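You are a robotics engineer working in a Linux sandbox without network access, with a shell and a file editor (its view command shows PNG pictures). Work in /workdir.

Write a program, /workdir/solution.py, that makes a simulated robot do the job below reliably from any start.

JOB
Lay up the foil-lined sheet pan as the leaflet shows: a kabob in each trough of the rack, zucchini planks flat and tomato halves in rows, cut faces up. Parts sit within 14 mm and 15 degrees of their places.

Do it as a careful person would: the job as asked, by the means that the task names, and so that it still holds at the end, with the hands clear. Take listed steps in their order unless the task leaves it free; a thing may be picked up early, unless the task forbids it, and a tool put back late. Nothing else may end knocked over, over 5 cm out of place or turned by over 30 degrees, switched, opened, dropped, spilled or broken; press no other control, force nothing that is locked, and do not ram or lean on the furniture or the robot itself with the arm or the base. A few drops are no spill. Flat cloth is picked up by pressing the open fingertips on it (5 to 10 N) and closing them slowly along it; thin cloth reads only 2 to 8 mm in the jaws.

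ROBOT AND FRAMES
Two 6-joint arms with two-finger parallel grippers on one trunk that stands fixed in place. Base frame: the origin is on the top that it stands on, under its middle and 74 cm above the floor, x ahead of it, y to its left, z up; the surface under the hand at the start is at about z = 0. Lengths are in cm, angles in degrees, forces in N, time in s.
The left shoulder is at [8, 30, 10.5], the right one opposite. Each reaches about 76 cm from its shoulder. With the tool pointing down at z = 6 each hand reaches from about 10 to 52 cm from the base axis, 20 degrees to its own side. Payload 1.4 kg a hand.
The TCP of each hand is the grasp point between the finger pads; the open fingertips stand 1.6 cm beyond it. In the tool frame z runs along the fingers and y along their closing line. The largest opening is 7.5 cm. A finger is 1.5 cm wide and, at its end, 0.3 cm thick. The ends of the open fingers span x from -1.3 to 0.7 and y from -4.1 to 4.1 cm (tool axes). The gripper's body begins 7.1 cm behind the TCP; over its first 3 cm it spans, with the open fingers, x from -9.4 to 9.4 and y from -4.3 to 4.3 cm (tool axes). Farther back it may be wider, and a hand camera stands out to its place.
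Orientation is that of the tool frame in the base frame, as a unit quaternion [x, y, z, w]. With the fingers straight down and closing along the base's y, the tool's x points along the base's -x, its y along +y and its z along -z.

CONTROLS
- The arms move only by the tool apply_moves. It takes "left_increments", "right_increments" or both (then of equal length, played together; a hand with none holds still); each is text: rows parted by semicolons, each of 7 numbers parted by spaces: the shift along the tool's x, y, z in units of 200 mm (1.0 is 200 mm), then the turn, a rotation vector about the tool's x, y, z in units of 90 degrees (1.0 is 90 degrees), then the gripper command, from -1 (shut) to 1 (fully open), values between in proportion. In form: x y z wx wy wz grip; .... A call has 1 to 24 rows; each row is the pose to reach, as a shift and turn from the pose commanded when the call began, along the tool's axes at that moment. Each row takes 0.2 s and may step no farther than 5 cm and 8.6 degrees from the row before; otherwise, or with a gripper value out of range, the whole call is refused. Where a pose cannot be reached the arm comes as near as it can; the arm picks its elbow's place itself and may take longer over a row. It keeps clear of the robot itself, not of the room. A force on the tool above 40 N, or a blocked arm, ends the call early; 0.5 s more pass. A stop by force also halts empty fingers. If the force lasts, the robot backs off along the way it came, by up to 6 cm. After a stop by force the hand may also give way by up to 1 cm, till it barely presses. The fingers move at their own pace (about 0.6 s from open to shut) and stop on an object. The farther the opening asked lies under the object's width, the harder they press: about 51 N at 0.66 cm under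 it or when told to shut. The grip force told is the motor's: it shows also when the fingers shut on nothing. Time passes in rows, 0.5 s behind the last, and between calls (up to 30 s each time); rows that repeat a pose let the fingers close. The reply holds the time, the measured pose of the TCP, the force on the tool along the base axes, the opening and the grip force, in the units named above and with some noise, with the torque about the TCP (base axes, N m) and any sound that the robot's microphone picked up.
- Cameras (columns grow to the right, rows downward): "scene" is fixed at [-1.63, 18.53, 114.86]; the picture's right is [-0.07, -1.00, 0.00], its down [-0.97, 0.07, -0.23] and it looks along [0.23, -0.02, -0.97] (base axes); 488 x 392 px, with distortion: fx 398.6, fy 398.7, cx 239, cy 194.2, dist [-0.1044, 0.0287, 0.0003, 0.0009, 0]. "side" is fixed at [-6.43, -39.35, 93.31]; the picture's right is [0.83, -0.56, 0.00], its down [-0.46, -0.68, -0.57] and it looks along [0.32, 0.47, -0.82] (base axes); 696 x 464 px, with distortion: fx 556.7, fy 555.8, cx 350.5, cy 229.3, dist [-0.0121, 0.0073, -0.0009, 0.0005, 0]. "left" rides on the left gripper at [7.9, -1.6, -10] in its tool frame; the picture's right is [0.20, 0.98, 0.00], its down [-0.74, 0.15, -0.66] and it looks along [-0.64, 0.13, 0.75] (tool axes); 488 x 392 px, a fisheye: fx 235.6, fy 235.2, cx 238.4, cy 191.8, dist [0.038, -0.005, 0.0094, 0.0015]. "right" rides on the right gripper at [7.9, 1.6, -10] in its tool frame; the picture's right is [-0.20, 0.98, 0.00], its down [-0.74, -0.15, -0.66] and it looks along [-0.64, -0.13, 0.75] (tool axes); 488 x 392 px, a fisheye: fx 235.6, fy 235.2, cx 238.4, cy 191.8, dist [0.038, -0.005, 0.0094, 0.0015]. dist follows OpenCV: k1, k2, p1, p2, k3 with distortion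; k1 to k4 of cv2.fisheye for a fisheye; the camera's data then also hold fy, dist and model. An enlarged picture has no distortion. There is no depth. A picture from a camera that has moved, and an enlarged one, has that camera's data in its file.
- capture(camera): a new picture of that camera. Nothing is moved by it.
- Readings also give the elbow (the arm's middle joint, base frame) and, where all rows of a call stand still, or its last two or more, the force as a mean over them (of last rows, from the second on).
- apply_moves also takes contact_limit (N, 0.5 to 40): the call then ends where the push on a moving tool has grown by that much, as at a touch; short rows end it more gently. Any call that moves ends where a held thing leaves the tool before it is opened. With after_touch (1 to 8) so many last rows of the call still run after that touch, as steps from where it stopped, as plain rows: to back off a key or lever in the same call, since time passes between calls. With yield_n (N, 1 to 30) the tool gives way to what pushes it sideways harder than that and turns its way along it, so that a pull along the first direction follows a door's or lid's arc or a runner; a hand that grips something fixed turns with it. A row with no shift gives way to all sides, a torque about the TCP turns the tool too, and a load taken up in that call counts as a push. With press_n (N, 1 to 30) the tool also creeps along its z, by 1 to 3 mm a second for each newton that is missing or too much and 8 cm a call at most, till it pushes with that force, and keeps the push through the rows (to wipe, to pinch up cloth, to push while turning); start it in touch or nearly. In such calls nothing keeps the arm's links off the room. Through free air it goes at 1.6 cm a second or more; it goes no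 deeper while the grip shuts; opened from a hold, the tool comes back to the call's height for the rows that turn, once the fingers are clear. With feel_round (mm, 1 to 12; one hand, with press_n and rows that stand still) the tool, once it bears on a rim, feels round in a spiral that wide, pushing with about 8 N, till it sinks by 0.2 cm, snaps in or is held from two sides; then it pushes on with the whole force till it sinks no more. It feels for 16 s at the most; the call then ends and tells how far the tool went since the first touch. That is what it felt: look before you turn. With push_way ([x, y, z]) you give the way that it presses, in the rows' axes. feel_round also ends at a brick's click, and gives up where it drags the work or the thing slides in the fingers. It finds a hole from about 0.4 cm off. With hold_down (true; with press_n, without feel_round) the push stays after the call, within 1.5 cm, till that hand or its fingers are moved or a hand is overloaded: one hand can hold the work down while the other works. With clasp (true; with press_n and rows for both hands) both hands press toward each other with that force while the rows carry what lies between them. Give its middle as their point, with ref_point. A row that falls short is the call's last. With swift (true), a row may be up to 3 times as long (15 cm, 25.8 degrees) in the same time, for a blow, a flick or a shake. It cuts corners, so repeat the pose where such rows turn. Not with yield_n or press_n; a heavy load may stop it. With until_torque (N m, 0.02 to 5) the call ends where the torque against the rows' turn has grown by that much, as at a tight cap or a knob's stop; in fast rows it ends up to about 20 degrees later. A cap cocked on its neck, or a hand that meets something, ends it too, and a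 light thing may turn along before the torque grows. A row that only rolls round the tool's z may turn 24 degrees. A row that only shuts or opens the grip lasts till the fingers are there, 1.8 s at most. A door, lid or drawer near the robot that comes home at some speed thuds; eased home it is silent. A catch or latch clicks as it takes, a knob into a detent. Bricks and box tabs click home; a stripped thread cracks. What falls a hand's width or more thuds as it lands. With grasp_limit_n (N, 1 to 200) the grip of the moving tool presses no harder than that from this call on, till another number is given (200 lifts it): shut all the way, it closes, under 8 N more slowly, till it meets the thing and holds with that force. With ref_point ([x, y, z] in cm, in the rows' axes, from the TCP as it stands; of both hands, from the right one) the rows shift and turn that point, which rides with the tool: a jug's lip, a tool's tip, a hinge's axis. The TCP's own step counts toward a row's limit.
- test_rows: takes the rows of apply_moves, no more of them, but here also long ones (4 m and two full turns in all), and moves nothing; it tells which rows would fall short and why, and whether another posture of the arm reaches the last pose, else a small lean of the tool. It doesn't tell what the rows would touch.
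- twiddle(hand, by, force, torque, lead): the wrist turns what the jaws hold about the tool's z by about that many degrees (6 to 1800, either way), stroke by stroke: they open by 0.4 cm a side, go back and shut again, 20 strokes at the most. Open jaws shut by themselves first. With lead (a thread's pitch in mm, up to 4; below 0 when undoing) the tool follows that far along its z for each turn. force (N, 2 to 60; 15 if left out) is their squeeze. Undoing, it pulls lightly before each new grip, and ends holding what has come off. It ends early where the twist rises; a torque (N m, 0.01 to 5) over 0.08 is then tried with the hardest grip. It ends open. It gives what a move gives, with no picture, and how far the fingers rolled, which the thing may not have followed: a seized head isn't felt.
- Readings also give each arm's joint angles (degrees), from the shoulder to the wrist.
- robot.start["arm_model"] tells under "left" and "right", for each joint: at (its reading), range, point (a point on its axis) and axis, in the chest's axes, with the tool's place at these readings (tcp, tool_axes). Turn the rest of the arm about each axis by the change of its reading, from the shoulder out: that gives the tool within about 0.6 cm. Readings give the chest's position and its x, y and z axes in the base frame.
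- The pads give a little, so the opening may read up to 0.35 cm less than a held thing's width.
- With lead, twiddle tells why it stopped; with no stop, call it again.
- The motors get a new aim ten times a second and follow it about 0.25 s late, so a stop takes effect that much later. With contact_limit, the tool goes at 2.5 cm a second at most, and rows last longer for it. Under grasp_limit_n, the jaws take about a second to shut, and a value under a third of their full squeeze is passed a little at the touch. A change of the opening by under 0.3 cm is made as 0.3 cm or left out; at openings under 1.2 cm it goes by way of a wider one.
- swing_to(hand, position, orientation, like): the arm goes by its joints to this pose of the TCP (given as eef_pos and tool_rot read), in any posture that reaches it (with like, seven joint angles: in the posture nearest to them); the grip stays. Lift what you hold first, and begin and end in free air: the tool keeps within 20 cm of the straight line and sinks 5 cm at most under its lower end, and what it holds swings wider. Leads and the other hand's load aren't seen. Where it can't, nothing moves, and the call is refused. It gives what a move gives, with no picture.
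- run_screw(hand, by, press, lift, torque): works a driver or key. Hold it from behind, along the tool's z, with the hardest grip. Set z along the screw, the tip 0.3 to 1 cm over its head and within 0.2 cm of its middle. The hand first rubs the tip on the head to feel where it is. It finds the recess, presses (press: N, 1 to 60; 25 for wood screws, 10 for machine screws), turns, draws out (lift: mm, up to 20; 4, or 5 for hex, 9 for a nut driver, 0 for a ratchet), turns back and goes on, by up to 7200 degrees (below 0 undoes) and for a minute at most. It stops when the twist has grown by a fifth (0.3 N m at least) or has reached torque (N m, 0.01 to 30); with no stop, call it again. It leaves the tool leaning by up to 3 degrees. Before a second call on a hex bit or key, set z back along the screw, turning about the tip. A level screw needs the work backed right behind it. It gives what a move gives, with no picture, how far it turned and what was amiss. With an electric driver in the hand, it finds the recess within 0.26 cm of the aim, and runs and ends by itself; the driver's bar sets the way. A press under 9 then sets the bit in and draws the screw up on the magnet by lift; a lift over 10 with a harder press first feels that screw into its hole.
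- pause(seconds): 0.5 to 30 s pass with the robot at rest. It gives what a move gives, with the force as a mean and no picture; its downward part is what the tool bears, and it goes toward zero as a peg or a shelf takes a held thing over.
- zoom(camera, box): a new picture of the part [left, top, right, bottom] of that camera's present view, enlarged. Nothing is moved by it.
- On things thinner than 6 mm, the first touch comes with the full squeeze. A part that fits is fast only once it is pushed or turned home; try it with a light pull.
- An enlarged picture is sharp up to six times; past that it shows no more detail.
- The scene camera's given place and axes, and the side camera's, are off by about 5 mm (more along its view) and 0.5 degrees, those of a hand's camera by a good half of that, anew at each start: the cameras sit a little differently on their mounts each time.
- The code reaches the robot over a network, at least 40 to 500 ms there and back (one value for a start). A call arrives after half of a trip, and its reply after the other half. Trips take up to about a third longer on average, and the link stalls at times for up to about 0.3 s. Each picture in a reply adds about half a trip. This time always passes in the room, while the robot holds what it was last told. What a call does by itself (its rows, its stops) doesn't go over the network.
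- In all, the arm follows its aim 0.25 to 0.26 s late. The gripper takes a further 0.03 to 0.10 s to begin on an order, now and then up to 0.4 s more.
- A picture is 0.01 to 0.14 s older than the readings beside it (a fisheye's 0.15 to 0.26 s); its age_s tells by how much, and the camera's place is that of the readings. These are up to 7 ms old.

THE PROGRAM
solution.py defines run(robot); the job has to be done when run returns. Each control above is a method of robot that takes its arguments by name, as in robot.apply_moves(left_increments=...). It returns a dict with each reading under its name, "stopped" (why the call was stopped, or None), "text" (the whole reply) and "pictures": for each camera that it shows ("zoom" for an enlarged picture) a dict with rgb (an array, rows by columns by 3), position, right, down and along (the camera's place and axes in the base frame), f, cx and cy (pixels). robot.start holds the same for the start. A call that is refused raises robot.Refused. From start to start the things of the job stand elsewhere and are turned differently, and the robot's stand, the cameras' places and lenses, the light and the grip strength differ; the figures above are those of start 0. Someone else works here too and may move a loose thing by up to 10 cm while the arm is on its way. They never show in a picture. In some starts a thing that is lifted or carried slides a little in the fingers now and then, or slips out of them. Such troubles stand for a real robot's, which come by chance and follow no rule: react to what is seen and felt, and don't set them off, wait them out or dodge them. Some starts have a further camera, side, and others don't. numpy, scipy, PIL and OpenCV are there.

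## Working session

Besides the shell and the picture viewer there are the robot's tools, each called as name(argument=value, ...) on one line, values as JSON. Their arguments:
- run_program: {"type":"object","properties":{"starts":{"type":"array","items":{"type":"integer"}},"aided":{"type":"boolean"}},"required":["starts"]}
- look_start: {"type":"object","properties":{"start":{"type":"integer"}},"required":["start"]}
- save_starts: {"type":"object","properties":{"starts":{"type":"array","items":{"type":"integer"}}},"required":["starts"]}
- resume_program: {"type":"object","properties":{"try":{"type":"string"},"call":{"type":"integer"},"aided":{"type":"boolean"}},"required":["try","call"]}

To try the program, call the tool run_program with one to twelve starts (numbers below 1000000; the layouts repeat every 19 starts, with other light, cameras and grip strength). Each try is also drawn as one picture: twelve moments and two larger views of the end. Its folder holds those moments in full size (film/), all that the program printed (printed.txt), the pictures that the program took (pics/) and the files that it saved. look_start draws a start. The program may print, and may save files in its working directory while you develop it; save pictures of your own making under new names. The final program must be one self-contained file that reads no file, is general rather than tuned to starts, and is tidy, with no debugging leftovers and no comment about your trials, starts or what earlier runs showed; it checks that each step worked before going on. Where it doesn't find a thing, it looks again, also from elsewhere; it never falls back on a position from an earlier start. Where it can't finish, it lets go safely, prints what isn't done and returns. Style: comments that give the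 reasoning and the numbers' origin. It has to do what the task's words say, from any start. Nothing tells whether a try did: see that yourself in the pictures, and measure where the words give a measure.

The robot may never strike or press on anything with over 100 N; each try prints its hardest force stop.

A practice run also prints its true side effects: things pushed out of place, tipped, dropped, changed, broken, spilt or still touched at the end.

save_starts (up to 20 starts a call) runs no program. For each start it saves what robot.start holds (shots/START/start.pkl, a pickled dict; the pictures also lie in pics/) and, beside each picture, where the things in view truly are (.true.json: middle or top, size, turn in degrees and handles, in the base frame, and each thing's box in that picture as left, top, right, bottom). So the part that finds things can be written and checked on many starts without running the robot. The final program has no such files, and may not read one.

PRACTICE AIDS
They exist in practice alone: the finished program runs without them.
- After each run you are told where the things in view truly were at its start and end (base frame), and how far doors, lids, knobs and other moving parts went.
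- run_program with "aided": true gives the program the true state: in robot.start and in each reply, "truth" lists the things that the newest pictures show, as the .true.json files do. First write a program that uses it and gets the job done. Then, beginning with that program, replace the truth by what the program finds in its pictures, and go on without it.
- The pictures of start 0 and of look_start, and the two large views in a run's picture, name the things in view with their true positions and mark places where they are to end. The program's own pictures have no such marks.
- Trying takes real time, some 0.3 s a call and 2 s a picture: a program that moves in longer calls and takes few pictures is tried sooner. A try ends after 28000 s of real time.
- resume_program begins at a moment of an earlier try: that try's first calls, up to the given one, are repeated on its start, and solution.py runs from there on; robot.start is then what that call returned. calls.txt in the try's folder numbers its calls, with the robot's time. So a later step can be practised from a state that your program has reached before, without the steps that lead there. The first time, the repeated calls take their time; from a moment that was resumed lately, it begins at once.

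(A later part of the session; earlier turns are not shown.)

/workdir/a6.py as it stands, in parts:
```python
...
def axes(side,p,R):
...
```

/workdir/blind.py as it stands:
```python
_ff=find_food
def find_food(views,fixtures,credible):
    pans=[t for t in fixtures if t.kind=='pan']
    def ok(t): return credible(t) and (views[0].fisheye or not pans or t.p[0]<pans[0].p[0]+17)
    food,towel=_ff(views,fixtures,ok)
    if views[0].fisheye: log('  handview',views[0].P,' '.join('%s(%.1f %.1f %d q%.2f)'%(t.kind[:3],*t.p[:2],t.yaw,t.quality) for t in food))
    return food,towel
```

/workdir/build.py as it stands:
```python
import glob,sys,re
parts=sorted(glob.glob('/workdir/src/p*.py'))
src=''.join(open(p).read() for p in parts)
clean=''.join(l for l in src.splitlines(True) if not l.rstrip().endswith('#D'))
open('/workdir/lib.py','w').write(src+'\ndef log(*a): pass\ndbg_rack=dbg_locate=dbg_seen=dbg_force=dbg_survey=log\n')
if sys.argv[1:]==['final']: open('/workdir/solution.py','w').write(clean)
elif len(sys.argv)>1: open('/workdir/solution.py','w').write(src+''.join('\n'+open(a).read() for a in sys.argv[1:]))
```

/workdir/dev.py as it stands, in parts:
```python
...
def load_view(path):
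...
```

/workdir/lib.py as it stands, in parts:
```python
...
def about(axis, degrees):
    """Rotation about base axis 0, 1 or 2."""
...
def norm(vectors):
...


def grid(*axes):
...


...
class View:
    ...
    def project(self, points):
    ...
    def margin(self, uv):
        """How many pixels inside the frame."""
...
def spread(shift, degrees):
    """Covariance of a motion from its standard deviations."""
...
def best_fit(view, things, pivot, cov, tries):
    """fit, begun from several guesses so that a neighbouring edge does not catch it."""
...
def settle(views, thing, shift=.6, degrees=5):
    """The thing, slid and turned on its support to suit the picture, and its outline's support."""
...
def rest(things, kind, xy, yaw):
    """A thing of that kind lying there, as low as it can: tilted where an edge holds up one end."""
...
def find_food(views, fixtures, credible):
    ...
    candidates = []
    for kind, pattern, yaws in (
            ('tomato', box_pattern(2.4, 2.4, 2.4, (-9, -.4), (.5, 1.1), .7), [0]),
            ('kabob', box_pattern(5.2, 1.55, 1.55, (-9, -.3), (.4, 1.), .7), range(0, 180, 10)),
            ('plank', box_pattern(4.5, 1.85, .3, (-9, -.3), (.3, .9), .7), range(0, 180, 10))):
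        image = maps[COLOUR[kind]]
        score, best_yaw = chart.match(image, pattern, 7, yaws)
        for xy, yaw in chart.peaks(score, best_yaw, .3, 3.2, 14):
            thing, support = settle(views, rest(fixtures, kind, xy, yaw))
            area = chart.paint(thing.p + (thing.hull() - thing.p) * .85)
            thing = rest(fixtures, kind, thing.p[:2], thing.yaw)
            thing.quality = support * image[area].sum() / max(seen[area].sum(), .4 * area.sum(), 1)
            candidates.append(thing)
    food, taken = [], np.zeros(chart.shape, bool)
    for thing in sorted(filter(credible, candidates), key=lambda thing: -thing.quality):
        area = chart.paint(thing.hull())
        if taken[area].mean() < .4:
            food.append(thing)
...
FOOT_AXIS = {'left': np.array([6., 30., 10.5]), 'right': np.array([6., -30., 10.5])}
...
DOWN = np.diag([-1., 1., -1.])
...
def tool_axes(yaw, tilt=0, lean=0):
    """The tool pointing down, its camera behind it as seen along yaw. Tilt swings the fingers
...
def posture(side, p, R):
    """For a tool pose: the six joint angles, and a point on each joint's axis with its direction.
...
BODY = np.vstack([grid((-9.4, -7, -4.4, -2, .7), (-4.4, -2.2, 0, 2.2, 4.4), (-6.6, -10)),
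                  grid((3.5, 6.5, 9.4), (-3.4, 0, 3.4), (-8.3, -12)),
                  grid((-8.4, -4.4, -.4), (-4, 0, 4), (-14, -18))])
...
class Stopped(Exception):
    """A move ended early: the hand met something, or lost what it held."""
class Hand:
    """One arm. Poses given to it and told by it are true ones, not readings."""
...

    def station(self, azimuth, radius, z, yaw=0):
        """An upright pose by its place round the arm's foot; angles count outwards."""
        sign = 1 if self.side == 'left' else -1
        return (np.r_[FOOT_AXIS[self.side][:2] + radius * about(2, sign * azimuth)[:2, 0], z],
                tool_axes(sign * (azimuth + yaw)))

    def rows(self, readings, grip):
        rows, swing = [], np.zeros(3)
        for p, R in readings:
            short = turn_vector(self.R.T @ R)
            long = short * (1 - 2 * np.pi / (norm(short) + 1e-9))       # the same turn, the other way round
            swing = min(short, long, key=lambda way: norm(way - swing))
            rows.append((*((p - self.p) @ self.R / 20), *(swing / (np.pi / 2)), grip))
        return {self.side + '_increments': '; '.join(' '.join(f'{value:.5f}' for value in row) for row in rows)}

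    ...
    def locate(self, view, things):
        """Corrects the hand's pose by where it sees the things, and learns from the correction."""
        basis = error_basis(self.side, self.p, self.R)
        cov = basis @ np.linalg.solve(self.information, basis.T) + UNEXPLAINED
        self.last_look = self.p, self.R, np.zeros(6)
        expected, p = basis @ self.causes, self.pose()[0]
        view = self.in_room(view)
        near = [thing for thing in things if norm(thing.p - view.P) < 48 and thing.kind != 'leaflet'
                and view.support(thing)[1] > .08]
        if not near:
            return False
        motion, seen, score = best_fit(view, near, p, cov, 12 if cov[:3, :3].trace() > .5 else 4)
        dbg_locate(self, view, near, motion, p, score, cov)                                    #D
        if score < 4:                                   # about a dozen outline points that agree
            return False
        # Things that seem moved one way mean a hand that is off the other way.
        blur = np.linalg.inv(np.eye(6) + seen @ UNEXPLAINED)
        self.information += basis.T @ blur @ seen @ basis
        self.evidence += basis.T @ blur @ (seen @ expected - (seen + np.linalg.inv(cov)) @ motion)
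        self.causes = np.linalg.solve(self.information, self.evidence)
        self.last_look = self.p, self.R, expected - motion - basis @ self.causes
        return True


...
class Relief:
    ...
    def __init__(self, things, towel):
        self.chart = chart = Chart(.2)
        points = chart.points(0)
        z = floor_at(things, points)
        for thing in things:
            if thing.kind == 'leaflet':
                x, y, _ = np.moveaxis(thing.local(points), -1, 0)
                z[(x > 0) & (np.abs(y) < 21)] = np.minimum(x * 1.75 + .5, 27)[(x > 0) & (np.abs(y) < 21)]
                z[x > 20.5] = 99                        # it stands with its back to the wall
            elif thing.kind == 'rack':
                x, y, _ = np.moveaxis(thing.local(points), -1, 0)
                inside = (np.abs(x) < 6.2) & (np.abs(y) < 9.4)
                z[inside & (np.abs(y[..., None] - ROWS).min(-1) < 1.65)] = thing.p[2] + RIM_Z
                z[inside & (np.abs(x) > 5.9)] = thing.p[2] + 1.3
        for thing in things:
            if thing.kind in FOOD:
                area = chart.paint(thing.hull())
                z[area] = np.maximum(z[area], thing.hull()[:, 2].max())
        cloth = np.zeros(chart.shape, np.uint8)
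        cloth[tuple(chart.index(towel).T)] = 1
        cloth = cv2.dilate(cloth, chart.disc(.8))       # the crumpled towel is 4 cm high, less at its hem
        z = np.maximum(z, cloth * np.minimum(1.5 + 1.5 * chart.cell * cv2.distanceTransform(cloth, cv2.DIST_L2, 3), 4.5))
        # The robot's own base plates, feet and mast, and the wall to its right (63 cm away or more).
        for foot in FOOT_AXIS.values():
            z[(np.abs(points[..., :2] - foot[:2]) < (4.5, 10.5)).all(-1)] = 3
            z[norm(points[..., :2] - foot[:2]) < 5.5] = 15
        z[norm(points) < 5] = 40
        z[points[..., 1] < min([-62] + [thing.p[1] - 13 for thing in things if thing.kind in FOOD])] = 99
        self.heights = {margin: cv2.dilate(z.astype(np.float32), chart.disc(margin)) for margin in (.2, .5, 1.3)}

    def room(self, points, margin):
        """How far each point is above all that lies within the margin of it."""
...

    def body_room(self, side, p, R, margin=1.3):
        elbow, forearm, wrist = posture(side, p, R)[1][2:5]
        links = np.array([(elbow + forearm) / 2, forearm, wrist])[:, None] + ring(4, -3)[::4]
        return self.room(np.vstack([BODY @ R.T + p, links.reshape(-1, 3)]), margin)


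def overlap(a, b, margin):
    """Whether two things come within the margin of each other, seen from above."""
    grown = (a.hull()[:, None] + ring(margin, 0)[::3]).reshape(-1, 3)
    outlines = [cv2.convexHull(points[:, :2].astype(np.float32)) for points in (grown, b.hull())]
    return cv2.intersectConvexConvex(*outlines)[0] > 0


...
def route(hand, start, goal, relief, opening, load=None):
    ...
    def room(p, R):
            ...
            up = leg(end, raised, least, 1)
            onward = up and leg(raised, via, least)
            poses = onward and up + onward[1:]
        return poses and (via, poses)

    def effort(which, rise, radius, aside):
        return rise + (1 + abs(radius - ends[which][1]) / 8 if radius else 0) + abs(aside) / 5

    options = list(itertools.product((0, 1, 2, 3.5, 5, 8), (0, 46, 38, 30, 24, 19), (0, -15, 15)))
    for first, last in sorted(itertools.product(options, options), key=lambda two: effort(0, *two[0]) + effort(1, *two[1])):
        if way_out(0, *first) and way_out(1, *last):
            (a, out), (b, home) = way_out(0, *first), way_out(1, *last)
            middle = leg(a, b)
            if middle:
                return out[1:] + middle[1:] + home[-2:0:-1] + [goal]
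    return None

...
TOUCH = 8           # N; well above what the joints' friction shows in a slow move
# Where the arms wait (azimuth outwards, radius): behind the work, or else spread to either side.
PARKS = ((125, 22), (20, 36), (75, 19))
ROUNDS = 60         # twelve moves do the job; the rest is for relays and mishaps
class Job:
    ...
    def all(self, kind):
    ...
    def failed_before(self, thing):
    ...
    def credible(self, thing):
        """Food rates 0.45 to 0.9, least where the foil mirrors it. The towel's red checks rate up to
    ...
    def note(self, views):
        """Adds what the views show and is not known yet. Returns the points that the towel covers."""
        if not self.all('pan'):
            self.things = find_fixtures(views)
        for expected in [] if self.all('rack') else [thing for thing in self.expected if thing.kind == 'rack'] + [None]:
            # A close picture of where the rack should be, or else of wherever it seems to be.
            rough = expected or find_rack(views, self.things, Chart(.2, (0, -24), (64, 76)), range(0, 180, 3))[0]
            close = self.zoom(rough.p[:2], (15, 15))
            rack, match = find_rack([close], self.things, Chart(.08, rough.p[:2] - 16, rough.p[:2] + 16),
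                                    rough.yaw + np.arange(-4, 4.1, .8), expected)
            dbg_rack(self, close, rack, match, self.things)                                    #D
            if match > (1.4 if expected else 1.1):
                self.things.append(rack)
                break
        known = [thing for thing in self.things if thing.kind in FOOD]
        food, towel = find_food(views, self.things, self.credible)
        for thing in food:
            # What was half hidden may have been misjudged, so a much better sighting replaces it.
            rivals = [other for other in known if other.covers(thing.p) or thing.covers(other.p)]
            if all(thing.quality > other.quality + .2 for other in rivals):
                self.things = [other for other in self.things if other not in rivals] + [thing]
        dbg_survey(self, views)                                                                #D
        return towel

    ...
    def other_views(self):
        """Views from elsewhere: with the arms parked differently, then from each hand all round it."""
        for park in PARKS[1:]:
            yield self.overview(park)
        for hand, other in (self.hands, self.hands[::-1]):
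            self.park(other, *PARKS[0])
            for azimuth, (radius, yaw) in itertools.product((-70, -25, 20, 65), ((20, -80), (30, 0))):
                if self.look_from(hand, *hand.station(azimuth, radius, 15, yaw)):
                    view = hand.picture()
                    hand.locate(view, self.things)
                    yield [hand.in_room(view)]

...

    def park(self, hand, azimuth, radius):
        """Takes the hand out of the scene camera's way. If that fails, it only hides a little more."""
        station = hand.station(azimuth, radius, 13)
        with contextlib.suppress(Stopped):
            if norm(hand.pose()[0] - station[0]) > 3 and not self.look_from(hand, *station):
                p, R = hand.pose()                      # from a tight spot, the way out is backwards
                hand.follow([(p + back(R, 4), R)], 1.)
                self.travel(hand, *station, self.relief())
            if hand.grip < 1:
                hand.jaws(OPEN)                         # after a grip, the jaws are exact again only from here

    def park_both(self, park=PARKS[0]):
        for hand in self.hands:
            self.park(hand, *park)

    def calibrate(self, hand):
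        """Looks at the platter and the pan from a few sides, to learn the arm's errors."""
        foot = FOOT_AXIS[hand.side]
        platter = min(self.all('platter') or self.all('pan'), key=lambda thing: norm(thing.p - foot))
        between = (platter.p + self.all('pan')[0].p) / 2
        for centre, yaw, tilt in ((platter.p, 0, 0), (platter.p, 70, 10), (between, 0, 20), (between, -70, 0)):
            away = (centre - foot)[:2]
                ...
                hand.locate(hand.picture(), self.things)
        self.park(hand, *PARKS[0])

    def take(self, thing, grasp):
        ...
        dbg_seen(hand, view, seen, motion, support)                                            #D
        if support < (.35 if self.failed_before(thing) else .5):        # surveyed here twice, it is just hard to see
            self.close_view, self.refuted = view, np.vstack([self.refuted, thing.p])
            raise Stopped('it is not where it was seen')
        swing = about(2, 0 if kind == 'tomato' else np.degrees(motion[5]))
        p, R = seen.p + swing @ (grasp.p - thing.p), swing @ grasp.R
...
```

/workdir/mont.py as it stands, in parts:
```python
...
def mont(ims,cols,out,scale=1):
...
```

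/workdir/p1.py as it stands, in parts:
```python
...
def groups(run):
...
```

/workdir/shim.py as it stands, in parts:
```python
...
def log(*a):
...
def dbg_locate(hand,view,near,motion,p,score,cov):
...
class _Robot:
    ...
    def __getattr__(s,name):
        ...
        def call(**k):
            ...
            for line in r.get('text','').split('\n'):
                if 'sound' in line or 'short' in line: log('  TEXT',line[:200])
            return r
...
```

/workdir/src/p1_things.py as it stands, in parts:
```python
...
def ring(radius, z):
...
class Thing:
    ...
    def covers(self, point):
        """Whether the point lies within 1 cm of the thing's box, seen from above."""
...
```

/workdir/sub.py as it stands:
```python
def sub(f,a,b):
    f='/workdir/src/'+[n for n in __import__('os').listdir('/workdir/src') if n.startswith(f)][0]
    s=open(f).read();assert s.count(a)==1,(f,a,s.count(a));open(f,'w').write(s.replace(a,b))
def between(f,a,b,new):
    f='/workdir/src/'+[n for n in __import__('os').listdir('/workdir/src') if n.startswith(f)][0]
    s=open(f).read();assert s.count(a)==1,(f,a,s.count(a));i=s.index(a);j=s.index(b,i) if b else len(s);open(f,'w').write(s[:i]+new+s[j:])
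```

View /workdir/v/m.png

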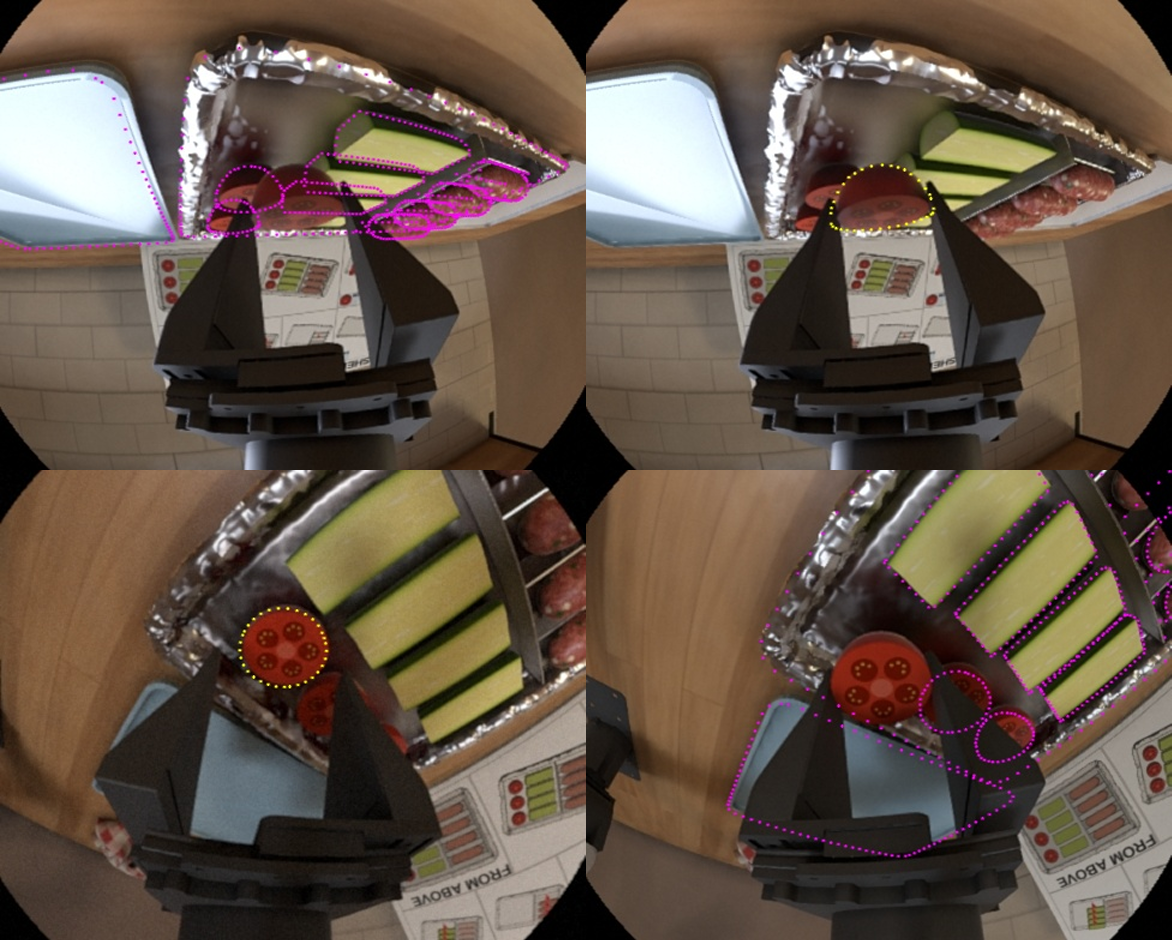

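```bash
cd /workdir && python3 - <<'E'
from dev import *
for r,z,yaw in ((22,13,0),(36,13,0),(19,13,0),(20,15,-80),(30,15,0),(38,15,0)):
    o=[]
    for t in (0,10,20):
        p=np.r_[6+r,30,z];R=about(1,-t)@about(2,yaw)@DOWN
        o.append(str(np.round(posture('left',p,R)[0][1:]).astype(int)))
    print(r,z,yaw,*o)
E
cat runs/04[567]_*/log.txt runs/035_*/log.txt | grep " locate " | awk '{s=$(NF-2); b=s<4?"<4":s<10?"<10":s<20?"<20":s<30?"<30":s<50?"<50":"50+"; n[b]++} END{for(k in n) printf "%s:%d ",k,n[k]}'
```

```text
22 13 0 [ -2 105  77   0   0] [-11 112  69   0   0] [-21 120  60   0   0]
36 13 0 [31 64 85  0  0] [20 79 71  0  0] [10 92 58  0  0]
19 13 0 [ -8 111  77   0   0] [-18 117  70   0   0] [-27 124  63   0   0]
20 15 -80 [-13 110  83   0 -68] [-22 117  75   2 -67] [-31 124  68   5 -65]
30 15 0 [16 80 83  0  0] [ 7 91 72  0  0] [ -3 101  61   0   0]
38 15 0 [38 47 94  0  0] [26 66 78  0  0] [15 82 63  0  0]
50+:347 <10:12 <4:6 <20:30 <30:42 <50:157 
```

```bash
cd /workdir && cat > e6.py <<'E'
from sub import *
between('p4','    def station(self','    def rows(self','''    def station(self, azimuth, radius, z, tilt, yaw=0):
        """A pose by its place round the arm's foot; angles count outwards. The tool tilts away
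        from the foot, since upright at such heights the wrist would be near its limit."""
        sign = 1 if self.side == 'left' else -1
        return (np.r_[FOOT_AXIS[self.side][:2] + radius * about(2, sign * azimuth)[:2, 0], z],
                about(2, sign * azimuth) @ about(1, -tilt) @ tool_axes(sign * yaw))

''')
sub('p4','''        dbg_locate(self, view, near, motion, p, score, cov) ''','''        if score < 25:                                  # most looks score over 50; is the hand farther off?
            wide = best_fit(view, near, p, cov + spread(.6, 1.5), 12)
            log('  wide', wide[0] * [1, 1, 1, 57, 57, 57], wide[2], 'against', score)          #D
            if wide[2] > score + 10:
                (motion, seen, score), cov = wide, cov + spread(.6, 1.5)
        dbg_locate(self, view, near, motion, p, score, cov) ''')
sub('p6','''# Where the arms wait (azimuth outwards, radius): behind the work, or else spread to either side.
PARKS = ((125, 22), (20, 36), (75, 19))''','''# Where the arms wait (see Hand.station): behind the work, or else ahead, or spread to either side.
PARKS = ((125, 22, 13, 4), (20, 36, 13, 12), (75, 19, 13, 4))''')
sub('p6','''    def park(self, hand, azimuth, radius):''','''    def park(self, hand, park=PARKS[0]):''')
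sub('p6','hand.station(azimuth, radius, 13)','hand.station(*park)')
sub('p6','self.park(hand, *park)','self.park(hand, park)')
sub('p6','self.park(other, *PARKS[0])','self.park(other)')
sub('p6','self.park(hand, *PARKS[0])','self.park(hand)')
sub('p6','hand.station(azimuth, radius, 15, yaw)','hand.station(azimuth, radius, 18, 20, yaw)')
between('p6','''        if support < (.35 if''','''        swing = about''','''        # The foil's reflections blur a tomato's outline; a long thing keeps half of its outline
        # when it is shifted lengthwise. What was surveyed here twice is just hard to see.
        if support < (.32 if kind == 'tomato' or self.failed_before(thing) else .5):
            self.close_view = view
            if support < .2:
                self.refuted = np.vstack([self.refuted, thing.p])
            raise Stopped('it is not where it was seen')
''')
sub('p3','''            thing, support = settle(views, rest(fixtures, kind, xy, yaw))
''','''            if norm(xy - views[0].P[:2]) > 2 * views[0].P[2]:           # seen too flatly to be trusted
                continue
            thing, support = settle(views, rest(fixtures, kind, xy, yaw))
''')
E
python3 e6.py; python3 build.py && python3 build.py shim.py blind.py && python3 -c "import solution"
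```

```text
(no output)
```

run_program(starts=[59,70], aided=true)

```text
start 59: the program ran to its end; ended at 1321 s after 729 calls; force stops 0; side effects: none; picture: runs/048_start59/film.png
truly, at the start (base frame, cm): foil-lined sheet pan middle [35.3, 8.7, 1.2], turned -6.0 degrees; kabob rack middle [24.4, 39.6, 1.8], turned -22.0 degrees; shaped beef kabob middle [40.6, 59.0, 1.5], turned 118.0 degrees; zucchini plank middle [19.4, -15.9, 0.9], turned 38.0 degrees; shaped beef kabob middle [68.8, 40.6, 1.5], turned -89.0 degrees; zucchini plank middle [31.5, -14.0, 1.3], turned 2.0 degrees; shaped beef kabob middle [47.3, 42.7, 1.9], turned 124.0 degrees; zucchini plank middle [41.7, -17.7, 1.3], turned -89.0 degrees; shaped beef kabob middle [60.0, 34.3, 1.5], turned -22.0 degrees; zucchini plank middle [48.3, -17.0, 1.3], turned -96.0 degrees; tomato half middle [29.7, -27.9, 1.6], turned -91.0 degrees; tomato half middle [66.3, -26.8, 1.2], turned -56.0 degrees; tomato half middle [51.9, -39.1, 1.2], turned -70.0 degrees; vegetable platter middle [38.3, -21.9, 0.6], turned -91.0 degrees; meat platter middle [39.4, 39.5, 0.6], turned -90.0 degrees; checked tea towel middle [35.6, -54.0, 1.8], its own corners [[32.6, -46.0, 0.1], [26.8, -51.8, 1.8], [42.5, -64.5, 0.1], [49.5, -49.7, 0.1]], 33% lying open
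truly, at the end (base frame, cm): foil-lined sheet pan middle [35.3, 8.7, 1.2], turned -6.0 degrees; kabob rack middle [36.1, 17.0, 1.7], turned 85.0 degrees; shaped beef kabob middle [38.5, 16.8, 2.9], turned 85.0 degrees; zucchini plank middle [37.7, 4.6, 1.3], turned -95.0 degrees; shaped beef kabob middle [29.0, 17.7, 2.9], turned 85.0 degrees; zucchini plank middle [27.6, 5.7, 1.3], turned 85.0 degrees; shaped beef kabob middle [43.2, 16.3, 2.8], turned 85.0 degrees; zucchini plank middle [42.5, 4.2, 1.3], turned -95.0 degrees; shaped beef kabob middle [33.7, 17.0, 2.9], turned -95.0 degrees; zucchini plank middle [32.6, 5.2, 1.3], turned -95.0 degrees; tomato half middle [40.8, -3.5, 1.6], turned -53.0 degrees; tomato half middle [27.8, -2.2, 1.6], turned 136.0 degrees; tomato half middle [34.4, -3.2, 1.6], turned -117.0 degrees; checked tea towel middle [35.6, -54.0, 1.8], its own corners [[32.6, -46.0, 0.1], [26.8, -51.8, 1.8], [42.5, -64.5, 0.1], [49.5, -49.7, 0.1]], 33% lying open
The pan is laid up as the leaflet shows.

start 70: the program ran to its end; ended at 1004 s after 547 calls; force stops 0; side effects: none; picture: runs/048_start70/film.png
truly, at the start (base frame, cm): foil-lined sheet pan middle [38.2, 17.8, 1.2], turned 2.0 degrees; kabob rack middle [25.0, 47.6, 1.8], turned 25.0 degrees; shaped beef kabob middle [47.1, 56.3, 1.9], turned 148.0 degrees; zucchini plank middle [17.8, 11.2, 0.9], turned 89.0 degrees; shaped beef kabob middle [61.5, 52.1, 1.5], turned 45.0 degrees; zucchini plank middle [36.1, -8.4, 1.3], turned -93.0 degrees; shaped beef kabob middle [36.9, 69.9, 1.5], turned 155.0 degrees; zucchini plank middle [46.9, -19.1, 1.3], turned 179.0 degrees; shaped beef kabob middle [48.3, 42.0, 1.9], turned -6.0 degrees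; zucchini plank middle [49.3, -8.4, 1.3], turned -95.0 degrees; tomato half middle [16.2, 0.8, 1.2], turned -113.0 degrees; tomato half middle [27.4, -14.5, 1.6], turned 56.0 degrees; tomato half middle [57.8, -12.7, 1.2], turned -11.0 degrees; checked tea towel middle [35.6, -44.0, 1.8], its own corners [[32.6, -36.0, 0.1], [26.8, -41.8, 1.8], [42.5, -54.5, 0.1], [49.5, -39.7, 0.1]], 33% lying open; vegetable platter middle [39.4, -13.5, 0.6], turned -90.0 degrees; meat platter middle [39.4, 49.5, 0.6], turned -90.0 degrees
truly, at the end (base frame, cm): foil-lined sheet pan middle [38.2, 17.8, 1.2], turned 2.0 degrees; kabob rack middle [37.8, 26.0, 1.7], turned 92.0 degrees; shaped beef kabob middle [40.2, 26.1, 2.8], turned 92.0 degrees; zucchini plank middle [45.8, 14.0, 1.3], turned 92.0 degrees; shaped beef kabob middle [30.7, 25.4, 2.9], turned -88.0 degrees; zucchini plank middle [40.9, 14.1, 1.3], turned -88.0 degrees; shaped beef kabob middle [35.3, 25.9, 2.9], turned 92.0 degrees; zucchini plank middle [31.3, 13.7, 1.3], turned -86.0 degrees; shaped beef kabob middle [44.9, 26.1, 2.9], turned 92.0 degrees; zucchini plank middle [36.1, 13.8, 1.3], turned -88.0 degrees; tomato half middle [45.2, 5.9, 1.6], turned -125.0 degrees; tomato half middle [38.7, 5.8, 1.6], turned 130.0 degrees; tomato half middle [32.8, 5.8, 1.6], turned 25.0 degrees; checked tea towel middle [35.6, -44.0, 1.8], its own corners [[32.6, -36.0, 0.1], [26.8, -41.8, 1.8], [42.5, -54.5, 0.1], [49.5, -39.7, 0.1]], 33% lying open
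The kabob needs another try: it is not where it was seen.
The plank needs another try: the arm was blocked.
The tomato needs another try: it is not where it was seen.
The pan is laid up as the leaflet shows.
```

```bash
cd /workdir && for s in 59 70; do echo == $s; grep -E "SEARCH|MOVE|doubtful|wide|STOPPED|TEXT|support 0\.[0-4]" runs/048_start$s/log.txt | sed -E 's/ -> .*(left|right)/ \1/; s/ +/ /g' | cut -c1-135 | grep -vE "MOVE (rack|plank|kabob).* 0\.[0-9]+ 0\.[0-9]+$"; done
```

```text
== 59
 35 18 wide [-0.31 -0.02 0.59 -0.53 0.37 0.37] 13.11 against 7.75
 103 55 wide [ 0.32 -0.23 0.33 -1.07 0.56 -0.09] 12.16 against 4.68
 108 58 STOPPED stopped in row 3 (left hand): the force on the tool changed by as much as was asked; the commanded pose now lies on the
 209 131 SEARCH kabob
 271 160 MOVE kabob [58.8 34.49 1.55] 160.31 left [25. 0. 0. 0. 0.9] lean 0.0 skew 0 5.1 0.69 1.03
 286 164 wide [ 0.32 0.4 0.51 0.48 0.77 -1.02] 29.5 against 14.45
 322 191 SEARCH kabob
 384 220 MOVE kabob [67.38 40.69 1.55] 86.08 left [0. 0. 0. 0. 0.3] lean 28.0 skew 0 4.3 5.8 0.9
 399 224 wide [ 0.63 0.45 -0.13 -2.49 0.21 1.31] 30.73 against 5.26
 410 232 TEXT left hand out of reach, approached as far as the arm can: row 2 (row 2: the arm can't take that pose from this posture; s
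 611 356 MOVE plank [ 30.55 -13.4 1.3 ] 1.8 right [0. 0. 0. 0. 0.5] lean 0.0 skew 0 5.7 1.05 0.75
 659 387 MOVE tomato [ 28.76 -27.24 1.55] 0.02 right [0. 0. 0. 0. 1.2] lean 0.0 skew 0 6.6 0.0 0.0
 708 418 MOVE tomato [ 50.91 -38.52 1.15] 0.09 right [0. 0. 0. 0. 1.2] lean 0.0 skew 0 6.6 0.0 0.0
 761 451 SEARCH tomato
 834 485 wide [ 0.06 -0.03 -0.02 0.21 -0.19 0.17] 10.86 against 10.59
 872 497 MOVE tomato [39.5 -4.4 1.55] 0.17 right [0. 0. 0. 0. 1.2] lean 0.0 skew 0 6.0 0.74 0.0
 883 501 seen tomato [39.69 -3.36 1.53] m [ 0.19 1.04 -0.02 -0.09 -0.07 -0.12] support 0.42
 890 507 STOPPED stopped in row 1 (right hand): the held thing left the tool; the commanded pose is now the measured one dth: 4.55 | ri
 927 531 SEARCH tomato
 965 551 wide [-0.24 -0.1 0.05 -0.6 0.28 0.49] 27.61 against 24.75
 999 565 wide [ 0.05 -0.06 -0.01 -0.12 -0.08 0.26] 17.31 against 17.01
1036 577 MOVE tomato [39.67 -4. 1.55] 0.23 right [0. 0. 0. 0. 1.2] lean 0.0 skew 0 5.4 0.54 0.0
1047 581 seen tomato [39.7 -3.51 1.57] m [ 0.03 0.49 0.02 -0.08 -0.14 -0.05] support 0.45
1071 594 wide [-0.01 0.39 0.54 -0.59 -0.28 0.49] 33.89 against 23.62
1091 610 SEARCH tomato
1163 644 wide [-0.04 -0.03 -0. -0.07 -0.1 0.32] 17.9 against 17.62
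1201 656 MOVE tomato [ 64.04 -26.8 1.15] -0.09 right [31. 0. 0. 0. 1.2] lean 0.0 skew 0 6.6 1.19 1.07
1212 660 wide [ 0.62 0.72 0.12 0.22 -0.62 0.18] 17.65 against -5.38
1233 674 wide [ 0.1 0.14 -0.05 0.33 -0.43 -0.23] 23.59 against 21.67
1255 694 MOVE tomato [27.67 -1.49 1.55] 0.01 left [0. 0. 0. 0. 1.2] lean 0.0 skew 0 6.0 0.14 0.0
1299 713 wide [-0.11 0.27 0.07 -0.12 -0.58 -0.09] 16.97 against 15.37
== 70
 109 53 wide [ 0.15 -0.04 0.03 -0.57 -0.19 0.26] 22.87 against 22.15
 291 165 SEARCH kabob
 336 185 wide [ 0.24 0.26 0.17 -0.47 -0.45 -0.39] 20.09 against 18.1
 342 187 wide [ 0. 0.14 0.14 -0.64 -0.54 0.13] 8.44 against 6.49
 362 194 MOVE kabob [58.69 49.92 1.55] 39.61 left [31. 0. 0. 0. 0.9] lean 0.0 skew 0 5.1 1.07 1.43
 373 198 wide [ 0.52 0.94 0.24 -0.78 -1.24 -0.09] 13.61 against -5.71
 373 198 seen kabob [58.77 50. 1.59] m [ 0.08 0.09 0.04 0.12 -0.23 0.09] support 0.36
 389 213 MOVE kabob [60.62 51.69 1.55] 43.93 left [36. 0. 0. 0. 0.9] lean 0.0 skew 0 5.1 2.13 1.8
 406 217 wide [ 0.4 0.84 0.05 -1.19 -0.55 -0.06] 36.75 against 13.33
 431 230 seen kabob [-0.39 -0.23 0.39] m [ 0. 0.02 -0.01 1.08 -0.4 0.44] support 0.29
 575 314 MOVE plank [ 46.27 -18.01 1.3 ] -0.64 right [25. 0. 0. 0. 1.] lean 0.0 skew 0 5.7 0.71 1.29
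 585 316 STOPPED stopped in row 7 (right hand): the arm was blocked; the commanded pose is now the measured one -95.2, -5.1, 0.0, 110.2
 594 330 MOVE plank [48.83 -7.4 1.3 ] 85.76 right [25. 0. 0. 0. 1.] lean 0.0 skew 0 4.3 2.07 1.29
 657 365 MOVE plank [ 46.26 -18.01 1.3 ] -0.7 right [18. 0. 0. 0. 1.] lean 0.0 skew 0 5.7 1.69 0.96
 695 381 wide [-0.15 -0.19 0.42 -0.49 0.28 1.49] 24.67 against 13.3
 718 398 MOVE tomato [15.79 2.03 1.15] -0.12 left [0. 0. 0. 0. 1.2] lean 0.0 skew 0 6.6 0.0 0.08
 737 402 wide [ 0.22 -0.03 0.3 -0.75 1.11 -0.37] 26.35 against 22.33
 748 409 STOPPED stopped in row 1 (left hand): the held thing left the tool; the commanded pose is now the measured one _gripper_force:
 778 430 MOVE tomato [ 31.46 -16. 1.55] -0.01 right [-10. 0. 0. 0. 1.2] lean 0.0 skew 0 6.6 0.11 0.11
 846 467 SEARCH tomato
 859 469 STOPPED stopped in row 6 (right hand): the arm was blocked; the commanded pose is now the measured one -96.6, -5.3, 0.0, 108.0
 894 489 wide [-0.15 0.11 0.11 -0.62 0.08 0.76] 8.67 against 6.45
 900 491 wide [ 0.05 -0.19 0.06 -0.12 -0.35 0.4 ] -14.84 against -15.53
 911 494 MOVE tomato [ 54.97 -10.87 1.15] 0.09 right [18. 0. 0. 0. 1.2] lean 0.0 skew 0 6.6 0.6 0.36
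 924 498 wide [ 0.22 0.43 0.23 -0.16 -0.38 0.94] 5.8 against -1.33
 924 498 seen tomato [ 54.92 -10.91 1.14] m [-0.05 -0.04 -0.01 -0.04 0.03 -0.03] support 0.06
 941 514 MOVE tomato [ 56.72 -11.76 1.15] 0.03 right [25. 0. 0. 0. 1.2] lean 0.0 skew 0 6.6 0.76 0.69
 958 518 wide [-0.05 0.37 0.01 0.35 -0.1 -0.18] 19.45 against 16.68
 978 530 seen tomato [ 0.59 -0.28 0.96] m [-0.04 -0.05 -0.02 0.33 0.4 -0.13] support 0.42
 994 537 STOPPED stopped in row 4 (right hand): the arm was blocked; the commanded pose is now the measured one -74.5, -4.3, 0.0, 111.0
```

```bash
cd /workdir && grep -A1 -B3 "blocked" runs/048_start70/log.txt | grep -v survey | cut -c1-520; ls runs/048_start70/film | tr '\n' ' '; grep -l blocked runs/0[34]*/log.txt
```

```text
 575 313 rack [37.63 26.95  1.7 ] 89.84 match 2.38 truth [([37.8, 26.0, 1.7], 92.0)]
 575 314 MOVE plank [ 46.27 -18.01   1.3 ] -0.64 -> [35.71 15.01  1.3 ] right [25.  0.  0.  0.  1.] lean 0.0 skew 0 5.7 0.71 1.29
 585 316   STOPPED stopped in row 7 (right hand): the arm was blocked; the commanded pose is now the measured one -95.2, -5.1, 0.0, 110.2, 74.8, 91.6, 3.3] | right_elbow: [6.0, -29.68, 36.79] | right joints allow a turn about the tool's z of: [120.0, -130.0] | the right forearm leant on something, up to 47 N | chest position: [0.01, 0.01, 10.52] | chest axes: [[1.0, 0.0, 0.0], [0.0, 1.0, 0.0], [0.0, 0.0, 1.0]] | stops so far: 1 | stopped in row 7 (right hand): the arm was blocked; the commanded pose is now the meas
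 589 319 opened 6.4
--
 846 467 rack [37.65 26.98  1.7 ] 90.82 match 2.44 truth [([37.8, 26.0, 1.7], 92.0)]
 846 467 SEARCH tomato
 859 469   STOPPED stopped in row 6 (right hand): the arm was blocked; the commanded pose is now the measured one -96.6, -5.3, 0.0, 108.0, 76.2, 91.9, 2.7] | right_elbow: [6.09, -29.6, 36.79] | right joints allow a turn about the tool's z of: [120.0, -130.0] | the right forearm leant on something, up to 41 N | chest position: [0.01, 0.01, 10.52] | chest axes: [[1.0, 0.0, 0.0], [0.0, 1.0, 0.0], [0.0, 0.0, 1.0]] | stops so far: 2 | stopped in row 6 (right hand): the arm was blocked; the commanded pose is now the meas
--
 982 532   at [0.07 0.14 0.11] F [-0.8, 0.5, 0.1]
 983 533   at [0.02 0.01 0.09] F [-1.2, 0.2, -0.1]
 984 534 opened 5.26
 994 537   STOPPED stopped in row 4 (right hand): the arm was blocked; the commanded pose is now the measured one -74.5, -4.3, 0.0, 111.0, 70.8, 92.6, 8.8] | right_elbow: [6.02, -29.98, 36.8] | right joints allow a turn about the tool's z of: [110.0, -130.0] | the right forearm leant on something, up to 27 N | chest position: [0.01, 0.01, 10.52] | chest axes: [[1.0, 0.0, 0.0], [0.0, 1.0, 0.0], [0.0, 0.0, 1.0]] | stops so far: 3 | stopped in row 4 (right hand): the arm was blocked; the commanded pose is now the meas
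1000 547 rack [37.65 26.97  1.7 ] 90.83 match 2.44 truth [([37.8, 26.0, 1.7], 92.0)]
00_0s.png 01_35s.png 02_78s.png 03_115s.png 04_170s.png 05_250s.png 06_309s.png 07_433s.png 08_595s.png 09_733s.png 10_861s.png 11_1004s.png runs/047_start70/log.txt
runs/048_start70/log.txt
```

View /workdir/runs/048_start70/film.png

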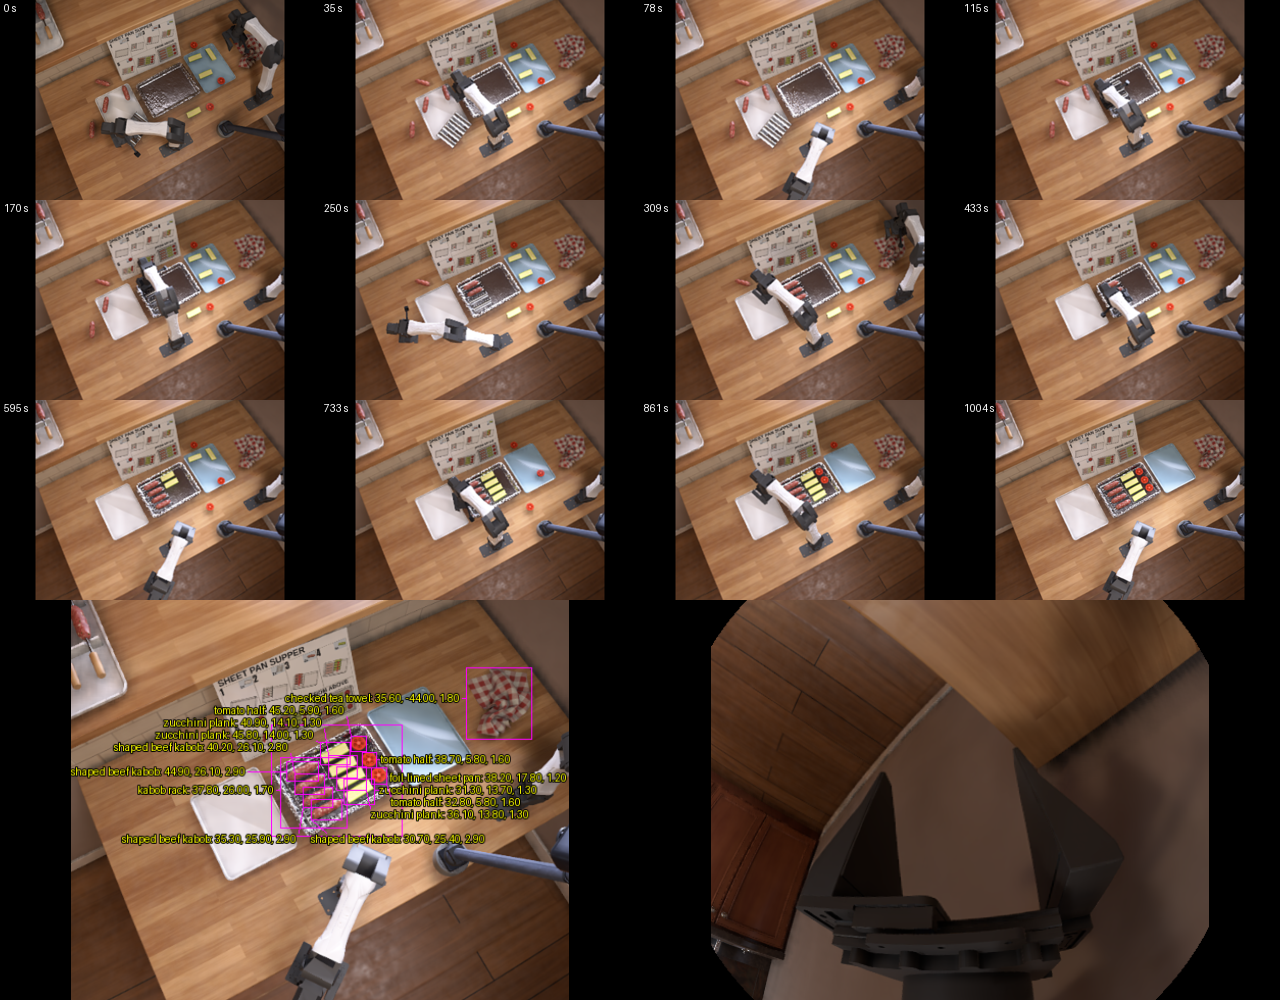

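```bash
cd /workdir && cat > m6.py <<'E'
from p1 import *
run='runs/048_start70'
G=groups(run)
rec=pickle.load(open(run+'/rec.pkl','rb'))
g=[g for g in G if int(os.path.basename(g[0]).split('_')[0])>0]
print([(os.path.basename(x[0]),len(x)) for x in G][:9])
import sys
views=[load_view(f) for f in G[5][-6:]] if len(G[5])>=12 else [load_view(f) for f in G[6][:6]]
ims=[]
for side,sg in(('left',1),('right',-1)):
    p=np.r_[FOOT_AXIS[side][:2]+36*about(2,sg*20)[:2,0],13];R=about(2,sg*20)@about(1,-12)@DOWN
    P=posture(side,p,R)[1];out=about(2,sg*20)[:,0]
    v=max(views,key=lambda v:v.margin(v.project(P[3:4]))[0]);im=v.rgb[...,::-1].copy()
    for q,c in [(x,(0,255,0)) for x in P[2:5]]+[(P[3]+d*out,(0,255,255)) for d in(2,4,6,8)]+[(x,(255,0,255)) for x in BODY@R.T+p]:
        u=v.project(q[None])[0];cv2.circle(im,(int(u[0]),int(u[1])),2,c,-1)
    ims.append(cv2.resize(im,(640,514)))
mont(ims,2,'v/m.png')
E
python3 m6.py; ls shots/0/pics shots/13/pics shots/19/pics | tr '\n' ' '
```

```text
[('006_zoom.png', 7), ('044_zoom.png', 7), ('080_zoom.png', 7), ('118_zoom.png', 7), ('155_zoom.png', 7), ('191_zoom.png', 7), ('201_zoom.png', 6), ('210_zoom.png', 6), ('243_zoom.png', 7)]
shots/0/pics: 000_left.json 000_left.png 000_left.true.json 000_right.json 000_right.png 000_right.true.json 000_scene.json 000_scene.png 000_scene.true.json 000_side.json 000_side.png 000_side.true.json  shots/13/pics: 000_left.json 000_left.png 000_left.true.json 000_right.json 000_right.png 000_right.true.json 000_scene.json 000_scene.png 000_scene.true.json 000_side.json 000_side.png 000_side.true.json  shots/19/pics: 000_left.json 000_left.png 000_left.true.json 000_right.json 000_right.png 000_right.true.json 000_scene.json 000_scene.png 000_scene.true.json 000_side.json 000_side.png 000_side.true.json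 
```

View /workdir/v/m.png

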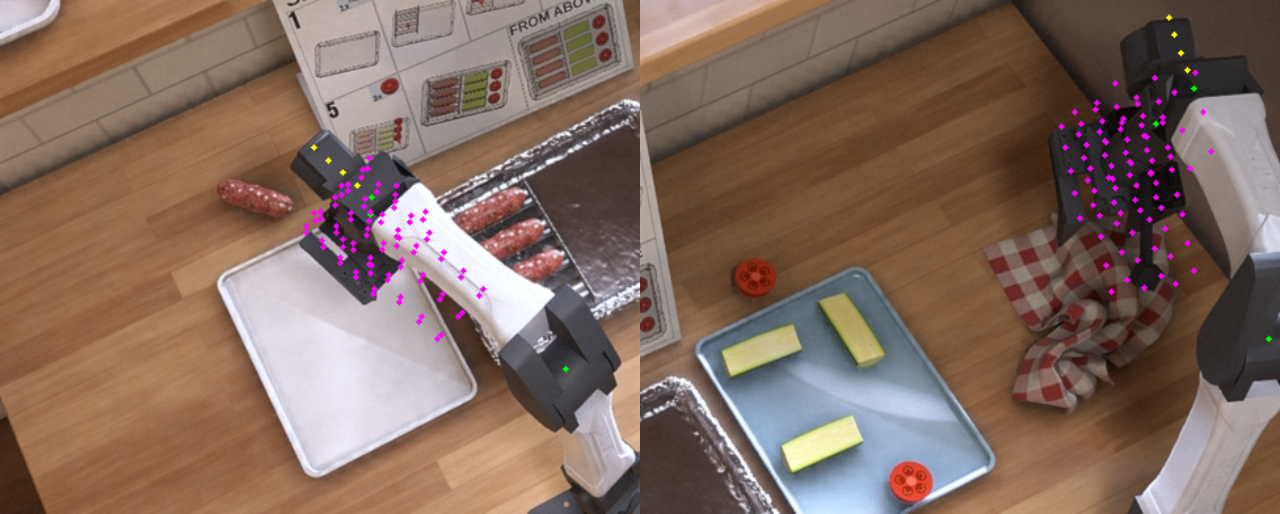

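View /workdir/start0/pics/000_side.png

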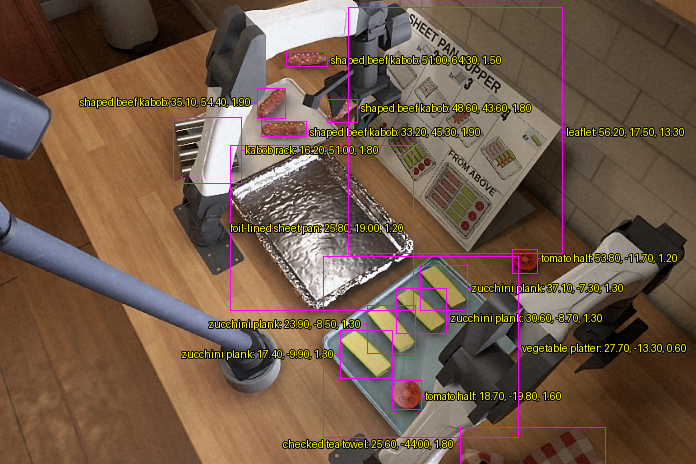

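```bash
cd /workdir && cat > e7.py <<'E'
from sub import *
between('p5','''        elbow, forearm, wrist = posture''','''def overlap(''','''        _, (*_, elbow, forearm, wrist, _), axes = posture(side, p, R)
        links = np.array([(elbow + forearm) / 2, forearm, wrist])[:, None] + ring(4, -3)[::4]
        motor = wrist + grid((8.5,), (-3, 3), (-3, 3)) @ [axes[4], axes[3], np.cross(axes[3], axes[4])]
        return self.room(np.vstack([BODY @ R.T + p, *links, motor]), margin)


''')
sub('p5','''    def body_room(self, side, p, R, margin=1.3):
''','''    def body_room(self, side, p, R, margin=1.3):
        """The same for the gripper's body, the links, and the motor that juts out from the wrist."""
''')
sub('p5','''        # The robot's own base plates, feet and mast, and the wall to its right (63 cm away or more).
''','''        # The robot's own base plates, feet and mast, and the wall to its right. That is 63 cm away
        # or more, which the scene camera's error may make 61.
''')
sub('p5','min([-62] +','min([-61] +')
sub('p5','(0, 46, 38, 30, 24, 19)','(0, 46, 38, 30, 23, 17)')
sub('p6','PARKS = ((125, 22, 13, 4), (20, 36, 13, 12), (75, 19, 13, 4))','PARKS = ((128, 21, 13, 4), (20, 36, 13, 12), (65, 18, 13, 4))')
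sub('p6','''            # What was half hidden may have been misjudged, so a much better sighting replaces it.
            rivals = [other for other in known if other.covers(thing.p) or thing.covers(other.p)]
            if all(thing.quality > other.quality + .2 for other in rivals):
''','''            # Off the pan, a thing may have been half hidden and misjudged; a much better sighting wins.
            rivals = [other for other in known if other.covers(thing.p) or thing.covers(other.p)]
            if all(thing.quality > other.quality + .2 and not any(pan.covers(other.p) for pan in self.all('pan'))
                   for other in rivals):
''')
E
python3 e7.py; sed -i "s/if 'sound' in line or 'short' in line: log/if 'sound' in line or 'short' in line or 'leant' in line or 'touch' in line: log/" shim.py; python3 build.py && python3 build.py shim.py && cat c6.py && time python3 c6.py 0 13 7 2>&1 | cut -c1-160 | tail -30
```

```text
from dev import *
from truth import things
import sys
class FR:
    def __init__(s,st): s.start=st
    def test_rows(s,**k): return {}
def layout(n):
    st=pickle.load(open(f'shots/{n}/start.pkl','rb'));J=Job(FR(st));T=things(f'shots/{n}');J.things=true_things(T)
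    pan=J.all('pan')[0]
    if not J.all('leaflet'): J.things+=[t for t in find_fixtures([J.scene]) if t.kind=='leaflet' and abs(t.p[0]-pan.p[0]-18)<4 and abs(t.p[1]-pan.p[1])<4] or [Thing('leaflet',[pan.p[0]+18,pan.p[1],0],np.eye(3))]
    J.things=[rest(J.things,t.kind,t.p[:2],t.yaw) if t.kind in STEPS else t for t in J.things]
    tw=[t for t in T if 'towel' in t['name']]
    if tw: J.towel=grid(np.arange(-9,9,.2),np.arange(-9,9,.2),[0])+tw[0]['centre']
    for t in J.things:
        if t.kind in FOOD: J.towel=J.towel[norm(J.towel[:,None,:2]-t.hull()[:,:2]).min(1)>2.5]
    for h in J.hands: h.p,h.R=h.station(125,22,13)
    return J
def dry(J,verbose=True):
    for k in range(24):
        t0=time.time();m=J.next_move()
        if m is None: break
        _,thing,take,put,place=m;h=take.hand
        J.things=J.others(thing)+[place]
        r=route(h,(put.p+back(put.R,max(7-put.p[2],1)),put.R),h.station(125,22,13),J.relief(),finger_points(5),2)
        relay=not any(norm(place.p-q.p)<.1 for q in J.places(thing.kind))
        if verbose and (relay or take.cost+put.cost>2 or not r or time.time()-t0>8): print(thing.kind,thing.p[:2],'RELAY %s'%place.p[:2] if relay else '',h.side[0],np.array(take.style),np.array([tool_angles(take.R)[2],take.skew,take.opening,take.cost,put.cost]),'' if r else 'NOHOME',round(time.time()-t0,1))
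    print(k,'moves',end=' ');J.report()
if __name__=='__main__':
  for n in map(int,sys.argv[1:]):
    J=layout(n);print('==',n);dry(J)
Traceback (most recent call last):
  File "/workdir/c6.py", line 30, in <module>
    J=layout(n);print('==',n);dry(J)
  File "/workdir/c6.py", line 16, in layout
    for h in J.hands: h.p,h.R=h.station(125,22,13)
                              ~~~~~~~~~^^^^^^^^^^^
TypeError: Hand.station() missing 1 required positional argument: 'tilt'
real	0m0.804s
user	0m0.815s
sys	0m0.147s
```

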